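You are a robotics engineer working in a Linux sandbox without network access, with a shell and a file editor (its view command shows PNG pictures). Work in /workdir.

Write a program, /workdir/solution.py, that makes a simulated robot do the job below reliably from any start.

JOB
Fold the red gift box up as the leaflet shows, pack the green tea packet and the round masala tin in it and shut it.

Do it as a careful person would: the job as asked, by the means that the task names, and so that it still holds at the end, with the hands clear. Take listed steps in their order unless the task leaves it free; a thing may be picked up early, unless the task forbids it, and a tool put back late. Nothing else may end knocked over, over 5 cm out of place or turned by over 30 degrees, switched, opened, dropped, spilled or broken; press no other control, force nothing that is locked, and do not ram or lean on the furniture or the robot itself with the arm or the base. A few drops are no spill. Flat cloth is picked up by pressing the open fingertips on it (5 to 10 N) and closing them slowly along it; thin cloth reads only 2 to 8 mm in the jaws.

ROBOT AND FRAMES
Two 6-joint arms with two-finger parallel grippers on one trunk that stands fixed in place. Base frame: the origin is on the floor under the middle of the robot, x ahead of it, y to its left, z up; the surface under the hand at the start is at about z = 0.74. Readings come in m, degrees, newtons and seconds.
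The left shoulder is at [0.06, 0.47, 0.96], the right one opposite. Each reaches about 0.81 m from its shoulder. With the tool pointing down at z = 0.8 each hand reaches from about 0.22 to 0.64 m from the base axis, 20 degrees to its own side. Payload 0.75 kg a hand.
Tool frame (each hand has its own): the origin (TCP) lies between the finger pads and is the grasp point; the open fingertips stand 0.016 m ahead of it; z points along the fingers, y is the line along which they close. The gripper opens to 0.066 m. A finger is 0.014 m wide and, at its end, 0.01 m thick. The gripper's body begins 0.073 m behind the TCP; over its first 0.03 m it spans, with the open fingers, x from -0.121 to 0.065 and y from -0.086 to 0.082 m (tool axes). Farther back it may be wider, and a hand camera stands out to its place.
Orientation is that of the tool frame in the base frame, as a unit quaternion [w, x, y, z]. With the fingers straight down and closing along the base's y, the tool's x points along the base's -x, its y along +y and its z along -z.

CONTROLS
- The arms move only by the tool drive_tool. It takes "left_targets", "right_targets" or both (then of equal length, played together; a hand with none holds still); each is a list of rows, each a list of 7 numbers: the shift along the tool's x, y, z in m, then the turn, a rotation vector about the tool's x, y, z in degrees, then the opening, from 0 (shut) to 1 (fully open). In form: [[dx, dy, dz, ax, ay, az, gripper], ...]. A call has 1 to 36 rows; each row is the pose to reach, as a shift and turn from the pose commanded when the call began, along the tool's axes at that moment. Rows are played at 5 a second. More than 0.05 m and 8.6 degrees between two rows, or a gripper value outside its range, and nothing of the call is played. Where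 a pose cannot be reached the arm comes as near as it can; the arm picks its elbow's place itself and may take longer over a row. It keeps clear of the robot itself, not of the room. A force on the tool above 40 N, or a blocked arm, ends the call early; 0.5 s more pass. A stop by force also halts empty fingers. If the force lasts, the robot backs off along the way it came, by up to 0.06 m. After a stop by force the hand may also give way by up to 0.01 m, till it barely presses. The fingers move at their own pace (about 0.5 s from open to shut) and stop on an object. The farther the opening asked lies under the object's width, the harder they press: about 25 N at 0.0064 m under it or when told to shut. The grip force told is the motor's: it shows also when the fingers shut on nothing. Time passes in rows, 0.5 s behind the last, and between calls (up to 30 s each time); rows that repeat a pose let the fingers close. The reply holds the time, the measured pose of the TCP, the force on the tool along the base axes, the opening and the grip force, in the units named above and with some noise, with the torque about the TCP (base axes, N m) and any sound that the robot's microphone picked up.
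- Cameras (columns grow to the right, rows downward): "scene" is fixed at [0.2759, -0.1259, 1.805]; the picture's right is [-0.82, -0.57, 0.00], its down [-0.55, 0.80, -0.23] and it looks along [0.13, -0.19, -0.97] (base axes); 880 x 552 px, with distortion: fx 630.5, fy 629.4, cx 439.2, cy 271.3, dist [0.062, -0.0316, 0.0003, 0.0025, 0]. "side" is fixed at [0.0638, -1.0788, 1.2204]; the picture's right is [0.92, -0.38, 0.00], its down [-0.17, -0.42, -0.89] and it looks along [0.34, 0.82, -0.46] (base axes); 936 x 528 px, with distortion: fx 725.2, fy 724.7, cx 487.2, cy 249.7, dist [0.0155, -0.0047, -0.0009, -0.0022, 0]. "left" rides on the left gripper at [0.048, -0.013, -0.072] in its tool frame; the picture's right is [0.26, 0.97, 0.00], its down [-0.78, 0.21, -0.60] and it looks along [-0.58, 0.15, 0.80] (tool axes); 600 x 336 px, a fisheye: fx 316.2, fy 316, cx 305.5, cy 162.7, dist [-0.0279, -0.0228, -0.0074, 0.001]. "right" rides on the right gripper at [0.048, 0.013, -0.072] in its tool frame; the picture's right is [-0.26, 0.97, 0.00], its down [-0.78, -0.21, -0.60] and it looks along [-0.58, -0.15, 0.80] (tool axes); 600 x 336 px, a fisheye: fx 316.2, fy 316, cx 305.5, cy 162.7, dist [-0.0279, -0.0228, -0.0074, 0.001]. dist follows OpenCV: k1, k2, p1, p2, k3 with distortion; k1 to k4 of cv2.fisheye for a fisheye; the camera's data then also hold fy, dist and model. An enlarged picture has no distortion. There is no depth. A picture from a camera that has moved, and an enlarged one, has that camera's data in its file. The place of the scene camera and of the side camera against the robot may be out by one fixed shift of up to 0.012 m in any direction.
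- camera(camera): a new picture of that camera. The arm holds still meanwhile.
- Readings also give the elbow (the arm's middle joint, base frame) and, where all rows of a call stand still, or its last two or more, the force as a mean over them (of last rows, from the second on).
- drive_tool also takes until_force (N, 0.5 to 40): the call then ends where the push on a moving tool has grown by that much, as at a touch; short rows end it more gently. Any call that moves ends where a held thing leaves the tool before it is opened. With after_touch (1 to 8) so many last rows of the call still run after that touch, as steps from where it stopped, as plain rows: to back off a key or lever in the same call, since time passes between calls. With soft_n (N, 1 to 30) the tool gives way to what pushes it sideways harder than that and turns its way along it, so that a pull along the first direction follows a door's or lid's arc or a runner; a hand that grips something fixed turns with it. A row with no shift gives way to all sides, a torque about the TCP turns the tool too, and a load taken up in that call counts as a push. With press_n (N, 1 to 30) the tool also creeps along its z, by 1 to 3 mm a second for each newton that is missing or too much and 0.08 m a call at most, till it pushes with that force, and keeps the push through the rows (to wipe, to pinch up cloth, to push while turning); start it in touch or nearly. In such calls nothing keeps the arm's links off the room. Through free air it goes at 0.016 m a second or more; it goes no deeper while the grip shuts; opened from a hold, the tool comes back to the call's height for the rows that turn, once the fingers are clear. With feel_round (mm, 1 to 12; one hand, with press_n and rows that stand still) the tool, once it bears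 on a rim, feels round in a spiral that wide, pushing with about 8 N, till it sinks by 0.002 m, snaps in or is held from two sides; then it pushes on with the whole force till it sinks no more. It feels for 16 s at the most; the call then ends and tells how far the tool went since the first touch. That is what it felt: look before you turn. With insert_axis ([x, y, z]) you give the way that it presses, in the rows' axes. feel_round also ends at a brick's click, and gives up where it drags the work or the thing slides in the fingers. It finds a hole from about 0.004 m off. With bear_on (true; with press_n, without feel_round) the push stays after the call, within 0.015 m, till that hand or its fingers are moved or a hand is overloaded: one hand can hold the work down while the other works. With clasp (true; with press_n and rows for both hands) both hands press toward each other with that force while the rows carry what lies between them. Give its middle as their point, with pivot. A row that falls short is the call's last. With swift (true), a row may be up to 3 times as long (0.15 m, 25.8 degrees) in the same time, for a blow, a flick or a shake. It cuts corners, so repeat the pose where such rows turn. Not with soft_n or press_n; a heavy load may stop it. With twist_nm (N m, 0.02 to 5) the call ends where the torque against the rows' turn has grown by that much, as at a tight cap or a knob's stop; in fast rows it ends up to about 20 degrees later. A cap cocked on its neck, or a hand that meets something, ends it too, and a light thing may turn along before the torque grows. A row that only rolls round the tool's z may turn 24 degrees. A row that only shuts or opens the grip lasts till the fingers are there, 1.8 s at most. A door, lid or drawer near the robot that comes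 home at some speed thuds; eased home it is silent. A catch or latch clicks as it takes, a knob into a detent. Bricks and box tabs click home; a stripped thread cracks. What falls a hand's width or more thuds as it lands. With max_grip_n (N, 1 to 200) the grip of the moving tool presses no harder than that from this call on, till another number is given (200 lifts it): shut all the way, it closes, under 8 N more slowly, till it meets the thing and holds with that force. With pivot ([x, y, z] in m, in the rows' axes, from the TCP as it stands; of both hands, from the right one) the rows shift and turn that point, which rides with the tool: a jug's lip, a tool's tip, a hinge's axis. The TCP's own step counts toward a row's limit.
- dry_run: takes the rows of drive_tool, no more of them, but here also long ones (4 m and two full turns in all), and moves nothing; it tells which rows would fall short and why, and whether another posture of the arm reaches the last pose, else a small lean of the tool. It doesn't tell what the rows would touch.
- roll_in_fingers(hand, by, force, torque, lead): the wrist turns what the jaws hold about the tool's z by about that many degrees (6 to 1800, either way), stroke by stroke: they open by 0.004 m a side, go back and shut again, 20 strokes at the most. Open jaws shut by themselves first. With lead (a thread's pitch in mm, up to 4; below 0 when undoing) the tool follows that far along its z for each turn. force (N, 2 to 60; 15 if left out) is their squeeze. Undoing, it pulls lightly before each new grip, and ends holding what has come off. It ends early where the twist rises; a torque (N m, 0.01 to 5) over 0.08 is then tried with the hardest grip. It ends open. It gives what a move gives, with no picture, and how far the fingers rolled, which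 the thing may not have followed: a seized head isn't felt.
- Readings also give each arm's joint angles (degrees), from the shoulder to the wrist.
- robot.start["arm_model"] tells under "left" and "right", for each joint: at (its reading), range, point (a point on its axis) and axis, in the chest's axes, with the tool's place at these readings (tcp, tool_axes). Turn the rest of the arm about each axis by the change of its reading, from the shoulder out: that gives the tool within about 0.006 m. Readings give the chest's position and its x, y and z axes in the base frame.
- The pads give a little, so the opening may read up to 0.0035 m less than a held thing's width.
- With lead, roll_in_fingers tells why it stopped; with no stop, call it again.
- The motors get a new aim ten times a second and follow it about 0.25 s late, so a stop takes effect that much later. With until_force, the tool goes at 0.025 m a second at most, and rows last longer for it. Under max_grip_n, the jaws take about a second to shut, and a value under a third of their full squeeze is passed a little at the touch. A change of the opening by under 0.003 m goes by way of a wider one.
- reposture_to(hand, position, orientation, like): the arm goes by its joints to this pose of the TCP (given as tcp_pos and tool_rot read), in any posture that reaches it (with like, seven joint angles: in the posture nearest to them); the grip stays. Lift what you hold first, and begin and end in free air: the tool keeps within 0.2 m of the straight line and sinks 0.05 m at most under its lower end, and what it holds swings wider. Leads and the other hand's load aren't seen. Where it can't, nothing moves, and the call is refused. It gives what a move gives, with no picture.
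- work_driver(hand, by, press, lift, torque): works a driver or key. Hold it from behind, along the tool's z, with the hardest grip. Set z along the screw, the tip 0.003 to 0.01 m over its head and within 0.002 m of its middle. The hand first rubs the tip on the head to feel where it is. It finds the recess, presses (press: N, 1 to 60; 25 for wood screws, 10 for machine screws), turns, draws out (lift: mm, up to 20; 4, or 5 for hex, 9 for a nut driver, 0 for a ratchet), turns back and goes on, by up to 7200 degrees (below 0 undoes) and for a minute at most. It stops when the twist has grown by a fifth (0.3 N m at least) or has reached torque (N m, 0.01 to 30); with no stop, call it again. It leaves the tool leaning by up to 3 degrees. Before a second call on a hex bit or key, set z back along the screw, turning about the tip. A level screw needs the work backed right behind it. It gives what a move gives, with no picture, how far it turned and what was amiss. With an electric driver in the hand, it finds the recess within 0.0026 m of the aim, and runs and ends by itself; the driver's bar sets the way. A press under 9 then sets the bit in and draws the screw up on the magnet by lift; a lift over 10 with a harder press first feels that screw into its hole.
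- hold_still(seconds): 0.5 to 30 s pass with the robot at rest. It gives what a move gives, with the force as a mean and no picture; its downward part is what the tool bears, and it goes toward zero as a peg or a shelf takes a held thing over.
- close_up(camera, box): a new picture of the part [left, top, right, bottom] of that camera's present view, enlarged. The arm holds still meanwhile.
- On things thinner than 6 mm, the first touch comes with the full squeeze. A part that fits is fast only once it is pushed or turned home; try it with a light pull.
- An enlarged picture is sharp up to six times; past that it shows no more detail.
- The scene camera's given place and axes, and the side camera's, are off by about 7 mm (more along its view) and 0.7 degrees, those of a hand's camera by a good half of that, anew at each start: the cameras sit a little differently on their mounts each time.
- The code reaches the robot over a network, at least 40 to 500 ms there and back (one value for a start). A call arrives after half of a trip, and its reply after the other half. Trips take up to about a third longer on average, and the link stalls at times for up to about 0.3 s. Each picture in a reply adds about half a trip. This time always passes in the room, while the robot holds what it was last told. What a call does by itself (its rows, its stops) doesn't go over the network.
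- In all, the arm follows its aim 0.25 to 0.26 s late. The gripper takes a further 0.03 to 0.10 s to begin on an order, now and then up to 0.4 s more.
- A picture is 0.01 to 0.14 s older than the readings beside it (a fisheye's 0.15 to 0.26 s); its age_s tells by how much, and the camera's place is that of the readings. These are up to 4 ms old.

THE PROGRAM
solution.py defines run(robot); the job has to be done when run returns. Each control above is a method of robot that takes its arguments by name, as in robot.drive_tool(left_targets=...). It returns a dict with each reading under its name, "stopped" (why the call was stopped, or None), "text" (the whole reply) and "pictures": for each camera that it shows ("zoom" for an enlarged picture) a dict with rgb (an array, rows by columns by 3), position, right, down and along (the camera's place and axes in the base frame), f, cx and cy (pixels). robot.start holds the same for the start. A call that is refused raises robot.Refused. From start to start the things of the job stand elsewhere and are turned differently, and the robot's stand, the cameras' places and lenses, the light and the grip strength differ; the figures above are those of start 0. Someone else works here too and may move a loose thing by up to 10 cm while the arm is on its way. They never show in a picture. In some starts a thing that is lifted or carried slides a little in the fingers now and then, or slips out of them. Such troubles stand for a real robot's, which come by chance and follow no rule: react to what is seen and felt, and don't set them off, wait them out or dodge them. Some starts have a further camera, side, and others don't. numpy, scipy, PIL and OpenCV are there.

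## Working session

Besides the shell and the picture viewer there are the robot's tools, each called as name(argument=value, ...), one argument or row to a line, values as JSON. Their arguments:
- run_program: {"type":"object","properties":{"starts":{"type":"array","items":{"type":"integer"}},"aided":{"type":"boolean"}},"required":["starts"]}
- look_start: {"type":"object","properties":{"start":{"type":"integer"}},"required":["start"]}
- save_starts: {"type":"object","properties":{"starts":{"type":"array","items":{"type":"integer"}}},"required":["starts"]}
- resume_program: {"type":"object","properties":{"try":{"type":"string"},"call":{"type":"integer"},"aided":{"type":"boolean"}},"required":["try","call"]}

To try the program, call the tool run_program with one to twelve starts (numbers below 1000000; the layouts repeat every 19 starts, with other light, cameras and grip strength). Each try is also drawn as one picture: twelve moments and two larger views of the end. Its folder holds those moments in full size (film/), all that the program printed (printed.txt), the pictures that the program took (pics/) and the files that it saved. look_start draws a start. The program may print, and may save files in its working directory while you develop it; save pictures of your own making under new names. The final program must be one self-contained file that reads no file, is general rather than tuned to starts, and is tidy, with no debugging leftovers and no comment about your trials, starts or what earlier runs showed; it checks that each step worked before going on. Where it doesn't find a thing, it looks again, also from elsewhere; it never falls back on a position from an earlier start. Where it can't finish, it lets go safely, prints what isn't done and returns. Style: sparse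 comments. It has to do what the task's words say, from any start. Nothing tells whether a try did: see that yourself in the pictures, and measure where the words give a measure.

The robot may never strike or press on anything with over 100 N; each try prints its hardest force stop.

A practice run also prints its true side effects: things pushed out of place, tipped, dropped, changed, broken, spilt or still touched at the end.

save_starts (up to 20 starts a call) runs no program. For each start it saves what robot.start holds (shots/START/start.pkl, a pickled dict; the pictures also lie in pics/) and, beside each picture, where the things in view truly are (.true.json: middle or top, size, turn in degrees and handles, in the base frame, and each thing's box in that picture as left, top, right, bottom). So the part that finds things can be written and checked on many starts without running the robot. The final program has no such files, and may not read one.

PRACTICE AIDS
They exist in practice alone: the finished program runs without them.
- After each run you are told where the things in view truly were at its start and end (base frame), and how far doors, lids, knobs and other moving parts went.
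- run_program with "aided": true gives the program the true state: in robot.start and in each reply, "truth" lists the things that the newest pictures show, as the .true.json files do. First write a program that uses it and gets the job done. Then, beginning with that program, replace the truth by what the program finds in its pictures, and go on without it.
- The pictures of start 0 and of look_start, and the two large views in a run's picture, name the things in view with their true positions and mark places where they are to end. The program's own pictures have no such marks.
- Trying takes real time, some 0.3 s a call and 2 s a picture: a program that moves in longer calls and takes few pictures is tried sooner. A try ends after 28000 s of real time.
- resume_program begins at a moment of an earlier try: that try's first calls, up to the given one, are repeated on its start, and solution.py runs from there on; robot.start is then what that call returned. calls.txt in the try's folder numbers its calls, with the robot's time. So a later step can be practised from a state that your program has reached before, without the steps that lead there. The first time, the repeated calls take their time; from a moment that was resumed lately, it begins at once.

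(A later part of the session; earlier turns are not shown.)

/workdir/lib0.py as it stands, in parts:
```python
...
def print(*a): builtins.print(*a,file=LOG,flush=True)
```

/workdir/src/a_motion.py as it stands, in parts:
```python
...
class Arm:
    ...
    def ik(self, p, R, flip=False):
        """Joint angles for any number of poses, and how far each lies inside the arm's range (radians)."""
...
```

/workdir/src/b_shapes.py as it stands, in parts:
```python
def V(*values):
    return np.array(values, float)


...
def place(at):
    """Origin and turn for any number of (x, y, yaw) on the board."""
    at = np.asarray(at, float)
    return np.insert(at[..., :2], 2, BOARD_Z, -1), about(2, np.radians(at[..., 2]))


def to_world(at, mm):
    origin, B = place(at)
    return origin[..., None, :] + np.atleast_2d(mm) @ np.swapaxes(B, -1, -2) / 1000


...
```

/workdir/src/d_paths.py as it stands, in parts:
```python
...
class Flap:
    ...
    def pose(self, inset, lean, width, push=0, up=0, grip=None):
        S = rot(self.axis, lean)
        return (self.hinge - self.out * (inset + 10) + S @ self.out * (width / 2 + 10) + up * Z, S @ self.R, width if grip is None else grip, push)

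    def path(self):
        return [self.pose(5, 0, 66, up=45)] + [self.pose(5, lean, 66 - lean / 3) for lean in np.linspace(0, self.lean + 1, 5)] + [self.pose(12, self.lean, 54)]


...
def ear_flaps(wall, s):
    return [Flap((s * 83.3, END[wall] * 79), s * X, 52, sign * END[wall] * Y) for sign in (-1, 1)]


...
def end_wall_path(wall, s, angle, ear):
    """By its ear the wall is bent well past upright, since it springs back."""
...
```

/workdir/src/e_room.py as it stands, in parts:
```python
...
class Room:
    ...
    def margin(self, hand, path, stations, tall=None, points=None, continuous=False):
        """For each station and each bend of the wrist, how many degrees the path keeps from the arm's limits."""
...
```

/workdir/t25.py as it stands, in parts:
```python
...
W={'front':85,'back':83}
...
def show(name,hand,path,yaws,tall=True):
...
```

```bash
cd /workdir; grep -n -A3 -B6 "STOP" runs/081_start23/log.txt runs/081_start30/log.txt | cut -c1-220; awk '$1>=180 && $1<=193' runs/081_start23/trace.txt; awk '$1>=120 && $1<=134' runs/081_start30/trace.txt; grep -n "" runs/081_start29/log.txt | sed -n '8,200p' | grep -v "thing\|glance" | cut -c1-200 | head -70
```

```text
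runs/081_start23/log.txt-24-   thing 157 tea 120 0 score 0.67 err [-2.3 -0.9  0.1]
runs/081_start23/log.txt-25-  slide 157 right [100.  89.  25.] 1 [   0.389   -0.091 -142.854] [  0.375  -0.14  -60.   ]
runs/081_start23/log.txt-26-   glance 162 t278 368/393 e 0.3 0.5 0.1  
runs/081_start23/log.txt-27-   look 171 t298 504/530 e 1.0 0.1 0.4  | be+31
runs/081_start23/log.txt-28-  slid off by [-2.7  6.7  0.4]
runs/081_start23/log.txt-29-   glance 176 t306 369/375 e 0.5 -0.3 0.4  
runs/081_start23/log.txt:30:  STOP 190 stopped in row 7 (right hand): the force on the tool passed its limit at 40 N (the readings are from after the
runs/081_start23/log.txt-31-  TROUBLE 191 a hand was stopped ['raise_wall', 'lift_ear', 'lift_flap', 'move', 'play']
runs/081_start23/log.txt-32-   look 198 t336 537/558 e 0.4 0.9 0.1 fe+-24 FIXED | fe+24 be+31
runs/081_start23/log.txt-33-STEP 4 raise_wall front call 198 t336
--
runs/081_start30/log.txt-8-   thing 69 tea 24 0 score 1.00 err [-1.3 -1.5  0.4]
runs/081_start30/log.txt-9-STEP 2 get_ready left call 69 t114
runs/081_start30/log.txt-10- calib left 28 {'left', 'right'} [ 1.2  0.1  0.3 -1.   2.1 -2.7] [ 4.2 -1.5 -0.1]
runs/081_start30/log.txt-11-STEP 2 get_ready left call 112 t199
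runs/081_start30/log.txt-12-STEP 3 make_handle call 112 t199
runs/081_start30/log.txt-13-   glance 116 t206 371/375 e -0.3 0.1 -0.0  
runs/081_start30/log.txt:14:  STOP 131 stopped in row 7 (right hand): the force on the tool passed its limit at 40 N (the readings are from after the
runs/081_start30/log.txt-15-  TROUBLE 132 a hand was stopped ['make_handle', 'lift_ear', 'lift_flap', 'move', 'play']
runs/081_start30/log.txt-16-   look 140 t239 473/514 e -0.2 0.5 -0.1 fe+-24 FIXED | fe+24
runs/081_start30/log.txt-17-STEP 3 make_handle call 140 t239
180 310 r 1 F -4 -2 2 w66.2/0 be+31 [0.37, -0.134] -60.0 
181 310 r 1 F -1 -1 -4 w66.2/0 be+31 [0.37, -0.134] -60.0 
182 311 r 1 F 1 1 -3 w66.2/0 be+31 [0.37, -0.134] -60.0 
183 313 r 5 F -4 -2 31 w66.0/0 be+31 [0.37, -0.134] -60.0 
184 314 r 1 F -4 -2 22 w66.0/0 be+31 [0.37, -0.134] -60.0 
185 315 r 1 F 1 0 16 w66.1/0 be+31 [0.37, -0.134] -60.0 
186 315 r 1 F 1 0 14 w66.1/0 be+31 [0.37, -0.134] -60.0 
187 316 r 1 F 3 0 18 w65.8/0 be+31 [0.37, -0.134] -60.0 
188 317 r 1 F 3 0 20 w65.8/0 be+31 [0.37, -0.134] -60.0 
189 323 r 4 F 0 0 18 w60.5/8 be+31 [0.37, -0.135] -60.0 
190 326 r 7 F 2 5 -2 w44.0/0 fe+24 be+31 [0.371, -0.136] -60.0 
191 327 l 1 F -2 2 -4 w66.1/0 fe+24 be+31 [0.371, -0.135] -60.0 
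192 329 r 2 F 1 1 -3 w42.5/0 fe+24 be+31 [0.371, -0.135] -60.0 
193 330 r 3 F 3 5 -3 w55.5/0 fe+24 be+31 [0.371, -0.135] -60.0 
120 210 r 1 F -4 -1 1 w65.8/0  [0.348, -0.203] -70.0 
121 211 r 1 F 2 0 -5 w65.8/0  [0.348, -0.203] -70.0 
122 211 r 1 F 2 3 -2 w65.8/0  [0.348, -0.203] -70.0 
123 213 r 5 F -1 1 29 w65.6/0  [0.348, -0.203] -70.0 
124 214 r 1 F -1 0 22 w65.9/0  [0.348, -0.203] -70.0 
125 215 r 1 F 0 -1 14 w66.0/0  [0.348, -0.203] -70.0 
126 215 r 1 F -3 -3 16 w66.0/0  [0.348, -0.203] -70.0 
127 216 r 1 F -2 -2 18 w66.0/0  [0.348, -0.203] -70.0 
128 217 r 1 F -1 -3 18 w66.0/0  [0.348, -0.203] -70.0 
129 218 r 1 F 1 -1 18 w66.0/0  [0.348, -0.203] -70.0 
130 224 r 4 F 0 -2 17 w59.6/9  [0.349, -0.205] -70.0 
131 226 r 7 F 1 3 -1 w43.8/0 fe+24 [0.351, -0.206] -71.0 
132 228 l 1 F 0 1 -4 w66.0/0 fe+24 [0.351, -0.206] -71.0 
133 229 r 2 F -1 0 -4 w42.7/0 fe+24 [0.351, -0.206] -71.0 
134 230 r 3 F 2 4 -5 w50.5/0 fe+24 [0.351, -0.206] -71.0 
12:STEP 1 clear_place call 94 t168
13:STEP 2 get_ready left call 94 t168
14: calib left 28 {'right', 'left'} [-0.2  0.2  0.1  0.3 -1.8 -0.2] [ 2.4 -0.7 -4.7]
15:STEP 2 get_ready left call 139 t244
16:STEP 3 make_handle call 139 t244
20:   look 168 t292 402/509 e -0.2 -0.4 0.2 be-+27 FIXED | 
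21:STEP 3 make_handle call 168 t292
23:   look 190 t336 405/514 e -1.0 -0.8 0.1 be-+25 FIXED | be-2
24:STEP 3 make_handle call 190 t336
26:  TEXT 207 right hand out of reach, approached as far as the arm can: row 6 (row 6: the arm can't take that pose from this posture; short by 0.004 m and 2.0 degrees)
27:  TROUBLE 207 a hand fell short of its aim ['make_handle', 'lift_ear', 'lift_flap', 'move', 'play']
28:   look 215 t378 438/550 e 0.2 -1.2 -0.1 be--14 FIXED | be-17
29:STEP 3 make_handle call 215 t378
32:  slide 216 right [-175.    0.    4.] 0 [   0.273   -0.206 -159.327] [   0.27    -0.14  -159.327]
34:   look 231 t400 440/548 e -0.3 0.4 -0.4  | be-17
35:  slid off by [  5.6 -10.5   4.6]
37:   look 258 t444 341/462 e -1.0 -0.7 -0.2 be--28 FIXED | be-56
38:STEP 3 make_handle call 258 t444
39:STEP 4 raise_wall front call 258 t444
42:  slide 259 right [-100.   89.   25.] 0 [   0.273   -0.151 -155.491] [   0.3    -0.16 -270.  ]
44:   look 275 t474 310/455 e 0.5 0.5 -0.1  | be-55
45:  slid off by [3.6 3.  0.6]
47:   look 302 t513 293/447 e 0.6 -0.3 0.3 fe-+25 FIXED | fe-3 be-55
48:STEP 4 raise_wall front call 302 t513
50:   look 329 t552 320/457 e 0.0 -0.3 0.2  | fe-30 be-55
51:STEP 4 raise_wall front call 329 t552
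53:   look 350 t599 297/455 e 0.2 1.2 -0.1  | f85 be-55
54:STEP 4 raise_wall front call 350 t599
55:STEP 5 raise_wall back call 350 t599
58:  slide 351 right [ 28. -59.  38.] 0 [   0.298   -0.138 -264.348] [   0.315   -0.1   -225.   ]
60:   look 365 t628 359/520 e 0.1 -0.3 -0.5  | f84 be-55
61:  slid off by [0.5 2.9 0.3]
64:  TROUBLE 379 a hand was stopped ['raise_wall', 'move', 'play']
65:   look 386 t663 200/436 NOHOLD e 16.1 -0.4 0.2 b+14 l+21 be--6 FIXED | f84 b15 l-20 be-14
66:STEP 5 raise_wall back call 386 t663
69:  slide 387 right [ 28. -60.  38.] 0 [   0.382   -0.086 -214.27 ] [   0.33   -0.08 -225.  ]
71:   look 402 t692 448/584 e 0.2 0.3 -0.4  | f82 b15 l-20 be-14
72:  slid off by [-3.9 -0.6  0.3]
74:   look 427 t731 268/454 e -0.4 0.9 0.1 f+5 l-8 be--23 FIXED | f82 b13 l-11 w+-2 be-51
75:STEP 5 raise_wall back call 427 t731
80:  TEXT 442 right hand out of reach, approached as far as the arm can: row 4 (row 4: joint 5 at its end (1 is at the shoulder); short by 0.021 m and 7.0 degrees)
81:   look 447 t776 215/365 e -0.4 -0.9 -0.2 b-6 l+31 be++18 w--13 FIXED | f82 b37 l-50 be+-18 w+-25 be--4 w-13
82:STEP 5 raise_wall back call 447 t776
84:  STOP 454 stopped in row 1 (right hand): the force on the tool passed its limit at 47 N (the readings are from after the
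85:  TROUBLE 455 a hand was stopped ['raise_wall', 'enter', 'reach', 'settle', 'play']
86:   look 462 t796 431/541 e 0.4 -0.5 -0.3  | f82 b37 l-50 be+-18 w+-11 be--4 w-13
87:STEP 5 raise_wall back call 462 t796
89:  STOP 469 stopped in row 1 (right hand): the force on the tool passed its limit at 50 N (the readings are from after the
90:  TROUBLE 470 a hand was stopped ['raise_wall', 'enter', 'reach', 'settle', 'play']
91:HALT
92:END 470 t806 f82 b37 l-50 be+-18 w+-11 be--4 w-13
```

```bash
cd /workdir; cat src/e_room.py
```

```text
class NoRoom(Trouble):
    pass


class Room:
    """What stands round the robot: the board, the leaflet behind it, the loose things, and the robot's own trunk."""

    def __init__(self, arms):
        self.arms, self.board, self.things = arms, None, {}

    def thing_points(self, without=None):
        points = [to_world(at, np.insert(np.vstack([rim_points(THINGS[name], 25)[:, :2], THINGS[name][::3]] if name == TEA else THINGS[name][::3]), 2, 17, 1))
                  for name, at in self.things.items() if name != without]
        return np.vstack([V(9, 9, 9), *points])

    def off_board(self, points):
        """By how many mm the farthest of the points lies beyond the board's edge."""
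        return (np.abs(to_local(self.board, points.reshape(-1, 3))[:, :2]) - (420, 210)).max(-1).reshape(points.shape[:-1]).max(-1)

    def open_air(self, points):
        """Distance in mm from the trunk, the shoulders and the leaflet."""
        x, y, z = np.moveaxis(points * 1000, -1, 0)
        gap = np.minimum(np.max([x - 172, np.abs(y) - 655, np.abs(z - 813) - 33], 0), np.maximum(np.hypot(x - 60, np.abs(y) - 470) - 105, np.abs(z - 950) - 130))
        if self.board is not None:
            across = to_local(self.board, points.reshape(-1, 3))[:, 1].reshape(x.shape)
            gap = np.minimum(gap, 222 + 0.5 * (z - 746) - across)
        return np.minimum(gap, 600 - y).min(-1)

    def clearance(self, arm, q, blocks, points):
        """For postures q: the least gap in mm from hand and forearm to the room and to points, and the hand's corners."""
        p, R, joints, _ = arm.links(q)
        hand = p[..., None, :] + corners(blocks) @ np.swapaxes(R, -1, -2) / 1000
        gap = np.minimum(self.open_air(hand), gap_to(blocks, (points - p[..., None, :]) @ R * 1000).min(-1))
        wrist = joints[..., 4, :] - arm.shoulder
        return np.minimum(np.minimum(gap, forearm_gap(joints, points)), 1000 * np.hypot(wrist[..., 0], wrist[..., 1]) - 175), hand

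    def margin(self, hand, path, stations, tall=None, points=None, continuous=False):
        """For each station and each bend of the wrist, how many degrees the path keeps from the arm's limits."""
        arm, keys = self.arms[hand], key_poses(path)
        P, R = to_world(stations, np.array([k[0] for k in keys])), place(stations)[1][..., None, :, :] @ np.array([k[1] for k in keys])
        blocks, low, result = gripper(max(k[2] for k in keys)), [k[0][2] < 7 for k in keys], []
        for flip in (False, True):
            q, room = arm.ik(P, R, flip)
            room = np.degrees(np.minimum(room, 0.7 * (np.abs(q[..., 4]) - 0.15)).min(-1))
            room[np.ptp(q, axis=-2).max(-1) > 4.4] = -9
            if continuous:
                room[(np.abs(np.diff(q, axis=-3)).max((-1, -2, -3)) > 1)] = -9
            ok = room > 0
            if ok.any():
                gap, outline = self.clearance(arm, q[ok], blocks, self.thing_points() if points is None else points)
                if tall is not None:
                    gap = np.minimum(gap, forearm_gap(arm.links(q[ok])[2], to_world(stations[ok], tall)[:, None]))
                if any(low) and points is None:
                    gap[:, 0] = np.minimum(gap[:, 0], 4 - self.off_board(outline[:, low, :16].reshape(len(gap), -1, 3)))
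                room[ok] = np.minimum(room[ok], (gap.min(-1) - 8) / 1.5)
            result.append(room)
        return np.stack(result, -1)

    def standing(self, stations, angles, overhang):
        """By how many mm the box at these stations keeps clear; its base may jut out over the board's edge by overhang."""
        points = dots(angles)
        outer = points[ConvexHull(points + 0.01 * np.sin(np.arange(points.size)).reshape(-1, 3)).vertices]
        gap = np.minimum(self.open_air(to_world(stations, outer)), overhang - self.off_board(to_world(stations, V((86, 56, 0), (-86, 56, 0), (86, -56, 0), (-86, -56, 0)))))
        ok = gap > 0
        near = cKDTree(points[points[:, 2] < 30, :2]).query(to_local(stations[ok], self.thing_points())[..., :2], distance_upper_bound=60)[0]
        gap[ok] = np.minimum(gap[ok], near.min(-1) - 20)
        return gap

    def route(self, hand, goal, blocks, points):
        """Postures that lead from the arm's aim to goal, clear of points. The wrist flips only between two of them."""
        arm = self.arms[hand]
        ends = [arm.aim, goal]
        nodes = list(ends)
        for q in ends:
            p, R = arm.fk(q)
            outward = unit((arm.shoulder - p) * (1, 1, 0)) + 0.6 * X
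            for shift in (0.05 * Z, 0.12 * Z, 0.22 * Z, -0.1 * R[:, 2], 0.06 * Z + 0.12 * outward, 0.18 * Z + 0.12 * outward):
                nodes += [n for n, room in [arm.ik(p + shift, R, q[4] < 0)] if room > 0.02]
        for x, y, z, tilt in ((0.3, 0.42, 1.0, 0), (0.34, 0.33, 1.1, 40), (0.36, 0.45, 1.05, 40), (0.36, 0.15, 1.12, 45)):
            p = V(x, y * np.sign(arm.shoulder[1]), z)
            R = rot(np.cross(p - arm.shoulder, Z), tilt) @ DOWN
            nodes += [n for n, room in (arm.ik(p, R, flip) for flip in (False, True)) if room > 0.02]

        def gaps(q):
            gap, outline = self.clearance(arm, q, blocks, points)
            return np.minimum(gap, (outline[..., 2].min(-1) - BOARD_Z) * 1000)

        allowed, tips = gaps(np.array(ends)) - 3, arm.fk(np.array(ends))[0]

        def lack(a, b):
            q = np.linspace(a, b, int(length(a, b) / 0.06) + 3)
            if a[4] * b[4] < 0:
                return np.max(45 - gaps(q))
            away = np.linalg.norm(arm.fk(q)[0][:, None] - tips, axis=-1)
            return np.max(np.minimum((allowed + 250 * away).min(1), 22) - gaps(q))

        def length(a, b):
            return np.abs((a - b) * (2, 2, 2, 1, 1, 1)).max()

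        def search(nodes):
            queue, reached = [(0, 0, True, [0])], set()
            while queue:
                cost, worst, checked, trail = heapq.heappop(queue)
                if trail[-1] in reached:
                    continue
                if not checked:
                    short = max(lack(nodes[trail[-2]], nodes[trail[-1]]), 0)
                    heapq.heappush(queue, (cost + 0.7 * short, max(worst, short), True, trail))
                elif trail[-1] == 1:
                    return worst, [nodes[i] for i in trail]
                else:
                    reached.add(trail[-1])
                    for i in set(range(len(nodes))) - reached:
                        heapq.heappush(queue, (cost + 0.1 + length(nodes[trail[-1]], nodes[i]), worst, False, trail + [i]))

        worst, way = search(nodes)
        if worst > 8:
            for q in ends:
                p, R = arm.fk(q)
                near, room = arm.ik(p + np.random.default_rng(0).uniform((-0.18, -0.18, 0), (0.18, 0.18, 0.2), (120, 3)), R, q[4] < 0)
                nodes += list(near[(room > 0.02) & (gaps(near) > 25)][:12])
            worst, way = search(nodes)
        if worst > 20:
            raise Trouble("the %s hand has no free way" % hand)
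        return way


def forearm_gap(joints, points):
    a, d = joints[..., 2:3, :], joints[..., 4:5, :] - joints[..., 2:3, :]
    t = np.clip(((points - a) * d).sum(-1) / (d * d).sum(-1), 0, 1)
    return 1000 * np.linalg.norm(points - a - t[..., None] * d, axis=-1).min(-1) - 30


def turn_between(a, b):
    return (b - a + 180) % 360 - 180


def distance(a, b):
    """Between places of the box, in mm, with a degree counted as 2.5 mm."""
    return np.hypot(1000 * np.linalg.norm((a - b)[..., :2], axis=-1), 2.5 * turn_between(a[..., 2], b[..., 2]))


STATIONS = np.stack(np.meshgrid(np.arange(0.24, 0.6, 0.015), np.arange(-0.5, 0.25, 0.02), np.arange(-180, 180, 7.5)), -1).reshape(-1, 3)


def tall_points(angles):
    points = dots(angles)
    return points[points[:, 2] > 150][::2] if points[:, 2].max() > 160 else None


def team_margin(room, team, stations, angles):
    """A team is a list of (hand, paths); each hand must be able to follow one of its paths."""
    worst, tall = np.full(len(stations), 99.0), tall_points(angles)
    for hand, paths in team:
        ok = worst > 0
        if ok.any():
            worst[ok] = np.minimum(worst[ok], np.max([room.margin(hand, path, stations[ok], tall).max(-1) for path in paths], 0))
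    return worst


def find_slide(room, start, goal, angles):
    """A hand, its hold, the bend of its wrist and a row of stations that take the box to goal; or None."""
    t = np.linspace(0, 1, 17)[:, None]
    turn = turn_between(start[2], goal[2])
    along, across = place(room.board)[1].T[:2]
    bends = ((0, 0), (0, -0.02), (0, -0.04), (0, 0.04), (0.07, 0), (-0.07, 0), (0.07, -0.05), (0.07, 0.04), (0, -0.08))
    ways = np.array([start + np.r_[goal[:2] - start[:2], total] * t + np.minimum(2 * np.sin(np.pi * t), 1) * (a * along + b * across)
                     for total in (turn, turn - 360 * np.sign(turn)) if abs(total) < 250 for a, b in bends])
    clear = room.standing(ways.reshape(-1, 3), angles, 25).reshape(ways.shape[:-1])
    ways, found = ways[(clear > min(clear[0, 0] - 3, 0)).all(-1)], []
    for hand in HANDS if len(ways) else ():
        for k, path in enumerate(handle_paths(angles, to_local(ways[0, 8], room.arms[hand].shoulder)[0])):
            margins = room.margin(hand, path["hold"][-1:], ways, tall_points(angles), continuous=True).min(1)
            if margins.max() > 1.5:
                margins = np.minimum(margins, room.margin(hand, path["enter"][:1], ways[:, [0, -1]]).min(1) + 1.5)
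            for way, flip in np.argwhere(margins > 1.5):
                merit = min(margins[way, flip], 12) - 0.3 * k - 2 * flip - 20 * (hand == "left") - 0.03 * distance(ways[way, 1:], ways[way, :-1]).sum()
                found.append((merit, hand, path, flip, ways[way]))
    return max(found, key=lambda f: f[0])[1:] if found else None


def open_stations(room, at, angles, overhang):
    """Without a handle the box can be slid but not turned."""
    stations = STATIONS if has_handle(angles) else STATIONS[STATIONS[:, 2] == 0] + at * Z
    return stations[room.standing(stations, angles, overhang) > 0]


def good_stations(room, at, angles, teams, near):
    """Stations that suit one of the teams, the best first, as (cost, station, team). Staying put is cheapest."""
    stations = np.vstack([at, open_stations(room, at, angles, -3)])
    cost = 70 + 0.15 * distance(stations, at) + (0 if near is None else 0.8 * distance(stations, V(*near)))
    cost[0] -= 70 if room.standing(at[None], angles, 12)[0] > -15 else -200
    found = []
    for chunk in np.array_split(np.argsort(cost), len(cost) // 400 + 1):
        if len(found) > 30 and cost[chunk[0]] > min(f[0] for f in found):
            break
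        margins = np.array([team_margin(room, team, stations[chunk], angles) for team in teams])
        found += [(cost[i] + 14 * max(9 - m.max(), 0), stations[i], np.minimum(m, 9).argmax()) for i, m in zip(chunk, margins.T) if m.max() > 1.5]
    spread = []
    for entry in sorted(found, key=lambda f: f[0]):
        if len(spread) < 14 and all(distance(entry[1], other[1]) > 18 + 3 * len(spread) for other in spread):
            spread.append(entry)
    return spread


def plan_station(room, at, angles, teams, near=None):
    """A team's index and the next slide toward a good station for it; no slide if the box may stay."""
    goals = good_stations(room, at, angles, teams, near)
    if not goals:
        raise NoRoom("there is no place on the board where the hands reach the box")

    def direct(goals):
        for _, station, team in goals:
            slide = None if distance(station, at) < 1 else find_slide(room, at, station, angles)
            if slide or distance(station, at) < 1:
                return team, slide
        return None

    def by_a_stop():
        stops = open_stations(room, at, angles, 5)
        legs = np.c_[distance(stops, at), distance(stops, goals[0][1])]
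        for stop in stops[np.argsort(legs.sum(1) + 0.3 * legs.max(1))[:2000:50]]:
            slide = find_slide(room, at, stop, angles)
            if slide and any(find_slide(room, stop, goal[1], angles) for goal in goals[:2]):
                return goals[0][2], slide
        return None

    best = sum(goal[0] < goals[0][0] + 90 for goal in goals)
    plan = direct(goals[:best]) or by_a_stop() or direct(goals[best:])
    if not plan:
        raise NoRoom("the box can't be slid to a place where the hands reach it")
    return plan
```

```bash
cd /workdir; cat ed.py loc.py; cat t25.py | head -40; ls runs/081_start29 | tr '\n' ' ' | cut -c1-900
```

```text
def sub(f,a,b):
    f='/workdir/src/'+f if '/' not in f else f
    s=open(f).read(); assert s.count(a)==1,(f,a,s.count(a)); open(f,'w').write(s.replace(a,b))
def cut(f,a,b,new):
    f='/workdir/src/'+f if '/' not in f else f
    s=open(f).read(); assert s.count(a)==1,(f,a,s.count(a)); i=s.index(a); j=s.index(b,i) if b else len(s); open(f,'w').write(s[:i]+new+s[j:])
A,B,C,D,E,F,G,H,Z='a_motion.py b_shapes.py c_vision.py d_paths.py e_room.py f_eyes.py g_worker.py h_job.py z_dev.py'.split()
import pickle,sys,json,glob,time
for _f in sorted(glob.glob('/workdir/src/[a-y]_*.py')): exec(open(_f).read())
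np.set_printoptions(precision=3,suppress=True,linewidth=200)
def note(*a): pass
def load(n): return pickle.load(open(f'/workdir/shots/{n}/start.pkl','rb'))
def truth(n):
    T={}
    for f in glob.glob(f'/workdir/shots/{n}/pics/*.true.json'):
        j=json.load(open(f))
        for t in (j if isinstance(j,list) else j.get('things',j)): T[t['name']]=t
    return T
def tat(t): return V(*t['centre'][:2],t['yaw'])
def draw(fit,k,scale=1):
    v=fit.views[k]; im=cv2.resize(v.picture['rgb'][...,::-1],None,fx=scale,fy=scale); _,_,_,e=fit.edges(k)
    if not len(e[0]): return im
    st,off,sight=responses(v,*e,1.5); hit=(st*np.exp(-.25*(off/1.5)**2)).max(1)>.22
    for q,h,s,d in zip(v.pixels(e[0]),hit,sight,e[2]):
        if abs(q).max()<2000: cv2.circle(im,tuple(((q+.5)*scale).astype(int)),2,((255,255,0) if d else (0,255,0)) if h else (255,0,0) if s else (0,160,255),-1)
    return im
def tile(ims,cols,w,f='v/m.png'):
    ims=[cv2.resize(i,(w,int(w*.62)),interpolation=cv2.INTER_AREA) for i in ims]; ims+=[ims[0]*0]*(-len(ims)%cols)
    cv2.imwrite('/workdir/'+f,np.vstack([np.hstack(ims[i:i+cols]) for i in range(0,len(ims),cols)]))
from mock import *
import mock
W={'front':85,'back':83}
n=7
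r=Fake(n); j=Mock(r); j.T={**truth(n%19+19*(n<19)),**truth(n)}; j.at=tat(j.T['red gift box']); j.room.board=None
j.room.off_board=lambda p: np.full(p.shape[:-2],-99.)
def show(name,hand,path,yaws,tall=True):
    print(name)
    ys=np.arange(-.3,.01,.03)
    for x in (.33,.36,.39,.42):
        row=''
        for yaw in yaws:
            st=np.array([(x,y,yaw) for y in ys]); m=j.room.margin(hand,path,st,tall_points(W) if tall else None)
            row+=''.join('.' if v.max()<1.5 else ('0123456789'[int(min(v.max()/2,9))] if v[0]>=v[1] else 'abcdefghij'[int(min(v.max()/2,9))]) for v in m)+' '
        print('  ',x,row)
if __name__=='__main__':
  yaws=range(-135,-14,15); print('        ',*['%-11d'%y for y in yaws])
  show('raise','right',raise_side_path(1),yaws); show('break','right',break_rim_path(1),yaws); show('roll','right',roll_side_path(1),yaws); show('clamp','left',clamp_path(-1),yaws)
  show('raise notall','right',raise_side_path(1),yaws,False); show('break notall','right',break_rim_path(1),yaws,False)
  show('inner','right',inner_flap(1).path(),yaws); show('back ear','right',back_ear_path(1),yaws); show('front ear','right',front_ear_path(1),yaws); show('pin','left',pin_path(-1),yaws)
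calls.txt film film.png log.txt look0145.pkl look0168.pkl look0174.pkl look0190.pkl look0196.pkl look0215.pkl look0220.pkl look0231.pkl look0236.pkl look0258.pkl look0263.pkl look0275.pkl look0280.pkl look0302.pkl look0307.pkl look0329.pkl look0336.pkl look0350.pkl look0356.pkl look0365.pkl look0370.pkl look0386.pkl look0392.pkl look0402.pkl look0407.pkl look0427.pkl look0433.pkl look0447.pkl look0451.pkl look0462.pkl look0466.pkl pics printed.txt solution.py start.pkl state0000.pkl state0065.pkl state0094.pkl state0139.pkl state0168.pkl state0190.pkl state0215.pkl state0258.pkl state0302.pkl state0329.pkl state0350.pkl state0386.pkl state0427.pkl state0447.pkl state0462.pkl thing0068z.pkl thing0071z.pkl thing0076.pkl trace.txt 
```

```bash
cd /workdir; export OMP_NUM_THREADS=1; cat mock.py; cat > t30.py <<'EOF'
from t25 import *
import t25
yaws=range(-180,180,30); print('        ',*['%-11d'%y for y in yaws])
W.clear(); W.update({'front':85})
show('back+','right',end_wall_path('back',1,0,32),yaws)
show('back-','right',end_wall_path('back',-1,0,32),yaws)
show('front+','right',end_wall_path('front',1,0,32),yaws)
show('front-','right',end_wall_path('front',-1,0,32),yaws)
at=V(.303,-.188,-159)
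for f in ear_flaps('back',-1):
    keys=[f.pose(5,l,60) for l in range(0,50,7)]
    P,R=to_world(at,np.array([k[0] for k in keys])),place(at)[1]@np.array([k[1] for k in keys])
    for flip in (0,1):
        q,room=j.arm['right'].ik(P,R,flip); print(np.degrees(q[:,3:]).round().T,np.degrees(room.min()))
    print(j.room.margin('right',f.path(),at[None]))
EOF
python3 t30.py
```

```text
from loc import *
import traceback
_g={}
for _f in sorted(glob.glob('/workdir/src/[a-y]_*.py')): exec(compile(open(_f).read(),_f,'exec'))
class Fake:
    class Refused(Exception): pass
    def __init__(s,n):
        s.start=load(n); s.r={k:v for k,v in s.start.items() if k!='pictures'}; s.a={h:Arm(s.start,h) for h in HANDS}; s.t=0; s.n=0; s.min={h:0 for h in HANDS}
        s.r.update(text='',stopped=None)
    def put(s,h,p,R,q=None):
        a=s.a[h]; q=a.nearest(p+TIP*R[:,2],R,a.q if q is None else q)[0]; x,y,z,w=Rot.from_matrix(R).as_quat()
        s.r.update({h+'_tcp_pos':p,h+'_tool_rot':[w,x,y,z],h+'_joint angles':np.insert(np.degrees(q*a.sign),2,0)}); a.read(s.r)
    def drive_tool(s,max_grip_n=None,**k):
        for key,rows in k.items():
            h=key.split('_')[0]; p0,R0=s.a[h].told; p0=p0-TIP*R0[:,2]; last=np.zeros(7); assert 1<=len(rows)<=36
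            for r in rows:
                r=np.array(r); assert np.linalg.norm(r[:3]-last[:3])<.0501,('step',r,last)
                assert np.degrees(np.linalg.norm(log(exp(np.radians(last[3:6])).T@exp(np.radians(r[3:6])))))<8.6; last=r
                s.put(h,p0+R0@r[:3],R0@exp(np.radians(r[3:6])))
            s.r[h+'_grip_width']=max(r[6]*OPEN,s.min[h])
        s.t+=len(rows)/5+.8; s.n+=1; return dict(s.r)
    def reposture_to(s,hand,position,orientation,like):
        w,x,y,z=orientation; s.put(hand,np.array(position),Rot.from_quat([x,y,z,w]).as_matrix(),np.radians(like)[JOINTS]*s.a[hand].sign); s.t+=5; s.n+=1; return dict(s.r)
    def hold_still(s,seconds): s.t+=seconds+.3; s.n+=1; return dict(s.r)
    def camera(s,camera): s.t+=.5; s.n+=1; return {'pictures':s.start['pictures']}
def find_thing(view,name,near,span,height=0): return V(*near),.9
Body.settle=lambda s,*a,**k: setattr(s.robot,'t',s.robot.t+1.5)
class Mock(Job):
    def find_blank(s): return None
    def calibrate(s,hand):
        s.park(partner(hand)); s.park(hand); s.find_blank(); vs=s.viewpoints(hand,15 if hand=='right' else 11); s.out+=' %d views'%len(vs)
        for q in vs: s.travel(hand,q,OPEN)
        s.park(hand); s.calibrated.add(hand)
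    def find_thing(s,name):
        if name in s.room.things: s.out+=' RAKED'; s.room.things[name]=s.room.things[name]+(-.06,.035,0)
        else: s.room.things[name]=tat(s.T[name])
    def check_things(s): pass
    def glance(s,h): s.robot.t+=2
    def has(s,h,n): return True
    def look(s,hand='right',focus=(0,0,30)):
        q=s.lookout(hand,focus,0); s.out+=' L' if q is not s.arm[hand].aim else ' NOLOOKOUT'; s.travel(hand,q); s.unsure=[]; s.robot.t+=3; return [None]
    def slide(s,h,path,flip,way): s.out+=' [%s %s]'%(h[0]+str(path['hold'][-1][0][:2].round()),way[-1]); super().slide(h,path,flip,way)
    def pick(s,name,*g): s.out+=' pick%s'%(g,); super().pick(name,*g)
    def set_down(s,hand,path,at=None): s.out+=' down%s'%(at,); super().set_down(hand,path,at)
    def achieve(s,step,*args,**k):
        if step.__name__==UPTO: raise Trouble('end')
        s.out=''; t0,c0=s.robot.t,time.process_time()
        def logged(*a):
            try: return step(*a)
            except Trouble as e: s.out+='\n     TROUBLE %s %s'%(e,[f.name for f in traceback.extract_tb(e.__traceback__)][1:6]); raise
        try: super().achieve(logged,*args,moves=5+2*(step.__name__ in('clear_place',)))
        finally:
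            if VERB or 'TROUBLE' in s.out or 'NOLOOK' in s.out: print('  ',step.__name__,*args,'sim %.0f cpu %.0f'%(s.robot.t-t0,time.process_time()-c0),re.sub(' +',' ',s.out),flush=True)
VERB='-v' in sys.argv
import os; UPTO=os.environ.get('UPTO')
if __name__=='__main__':
  for n in map(int,[a for a in sys.argv[1:] if a!='-v']):
    r=Fake(n); j=Mock(r); j.T={**truth(n%19+19*(n<19)),**truth(n)}; j.at=tat(j.T['red gift box']); j.room.board=tat(j.T['grey work board']); c0=time.process_time()
    j.eyes.view=lambda *a,**k: None
    print('LAYOUT',n,flush=True); j.work(); print('  total sim %.0f calls %d cpu %.0f'%(r.t,r.n,time.process_time()-c0),flush=True)
         -180        -150        -120        -90         -60         -30         0           30          60          90          120         150        
back+
   0.33 ........... ........... ........... ghhfedb.... ........... ........... ........... ........... ........... ........... ........... ........... 
   0.36 ........... ........... ......bb... effedb..... ........... ........... ........... ........... ........... ........... ........... ........... 
   0.39 ........... ........... fdccdcb.... bcddb...... ........... ........... ........... ........... ........... ........... ........... ........... 
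   0.42 ........... ........... eddcb...... ........... ........... ........... ........... ........... ........... ........... ........... ........... 
back-
   0.33 ........... ........... ........... ........... ........... ........... ........... ........... ........... ........... ........... ........... 
   0.36 ........... ........... ........... ........... ........... ........... ........... ........... ........... ........... bbbbbbbbbbb ........... 
   0.39 ........... ........... ........... ........... ........... ........... ........... ........... ........... ........... efghijjjihg ........... 
   0.42 ........... ........... ........... ........... ........... ........... ........... ........... ........... ........... cdfghihhgfe ........... 
front+
   0.33 ........... ........... ........... ........... ........... ........... ........... ........... ........... ........... ........... ........... 
   0.36 ........... ........... ........... ........... bbbbbbbbbbb ........... ........... ........... ........... ........... ........... ........... 
   0.39 ........... ........... ........... ........... efghijjjihg ........... ........... ........... ........... ........... ........... ........... 
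   0.42 ........... ........... ........... ........... cdfghihhgfe ........... ........... ........... ........... ........... ........... ........... 
front-
   0.33 ........... ........... ........... ........... ........... ........... ........... ........... ........... ghhfedb.... ........... ........... 
   0.36 ........... ........... ........... ........... ........... ........... ........... ........... ......bb... effedb..... ........... ........... 
   0.39 ........... ........... ........... ........... ........... ........... ........... ........... fdccdcb.... bcddb...... ........... ........... 
   0.42 ........... ........... ........... ........... ........... ........... ........... ........... eddcb...... ........... ........... ........... 
[[   0.   -3.   -7.  -18.  -51. -116. -142. -150.]
 [  47.   38.   28.   18.   10.   11.   21.   32.]
 [ 103.  105.  110.  121.  155. -139. -112. -102.]] 19.117192005477445
[[-180.  177.  173.  162.  129.   64.   38.   30.]
 [ -47.  -38.  -28.  -18.  -10.  -11.  -21.  -32.]
 [ -77.  -75.  -70.  -59.  -25.   41.   68.   78.]] -5.999999999999983
[[-9. -9.]]
[[   0.   -3.   -7.  -18.  -51. -116. -142. -150.]
 [  47.   38.   28.   18.   10.   11.   21.   32.]
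 [ -77.  -75.  -70.  -59.  -25.   41.   68.   78.]] 23.541963930174248
[[-180.  177.  173.  162.  129.   64.   38.   30.]
 [ -47.  -38.  -28.  -18.  -10.  -11.  -21.  -32.]
 [ 103.  105.  110.  121.  155. -139. -112. -102.]] -5.999999999999983
[[ 3.238 -9.   ]]
```

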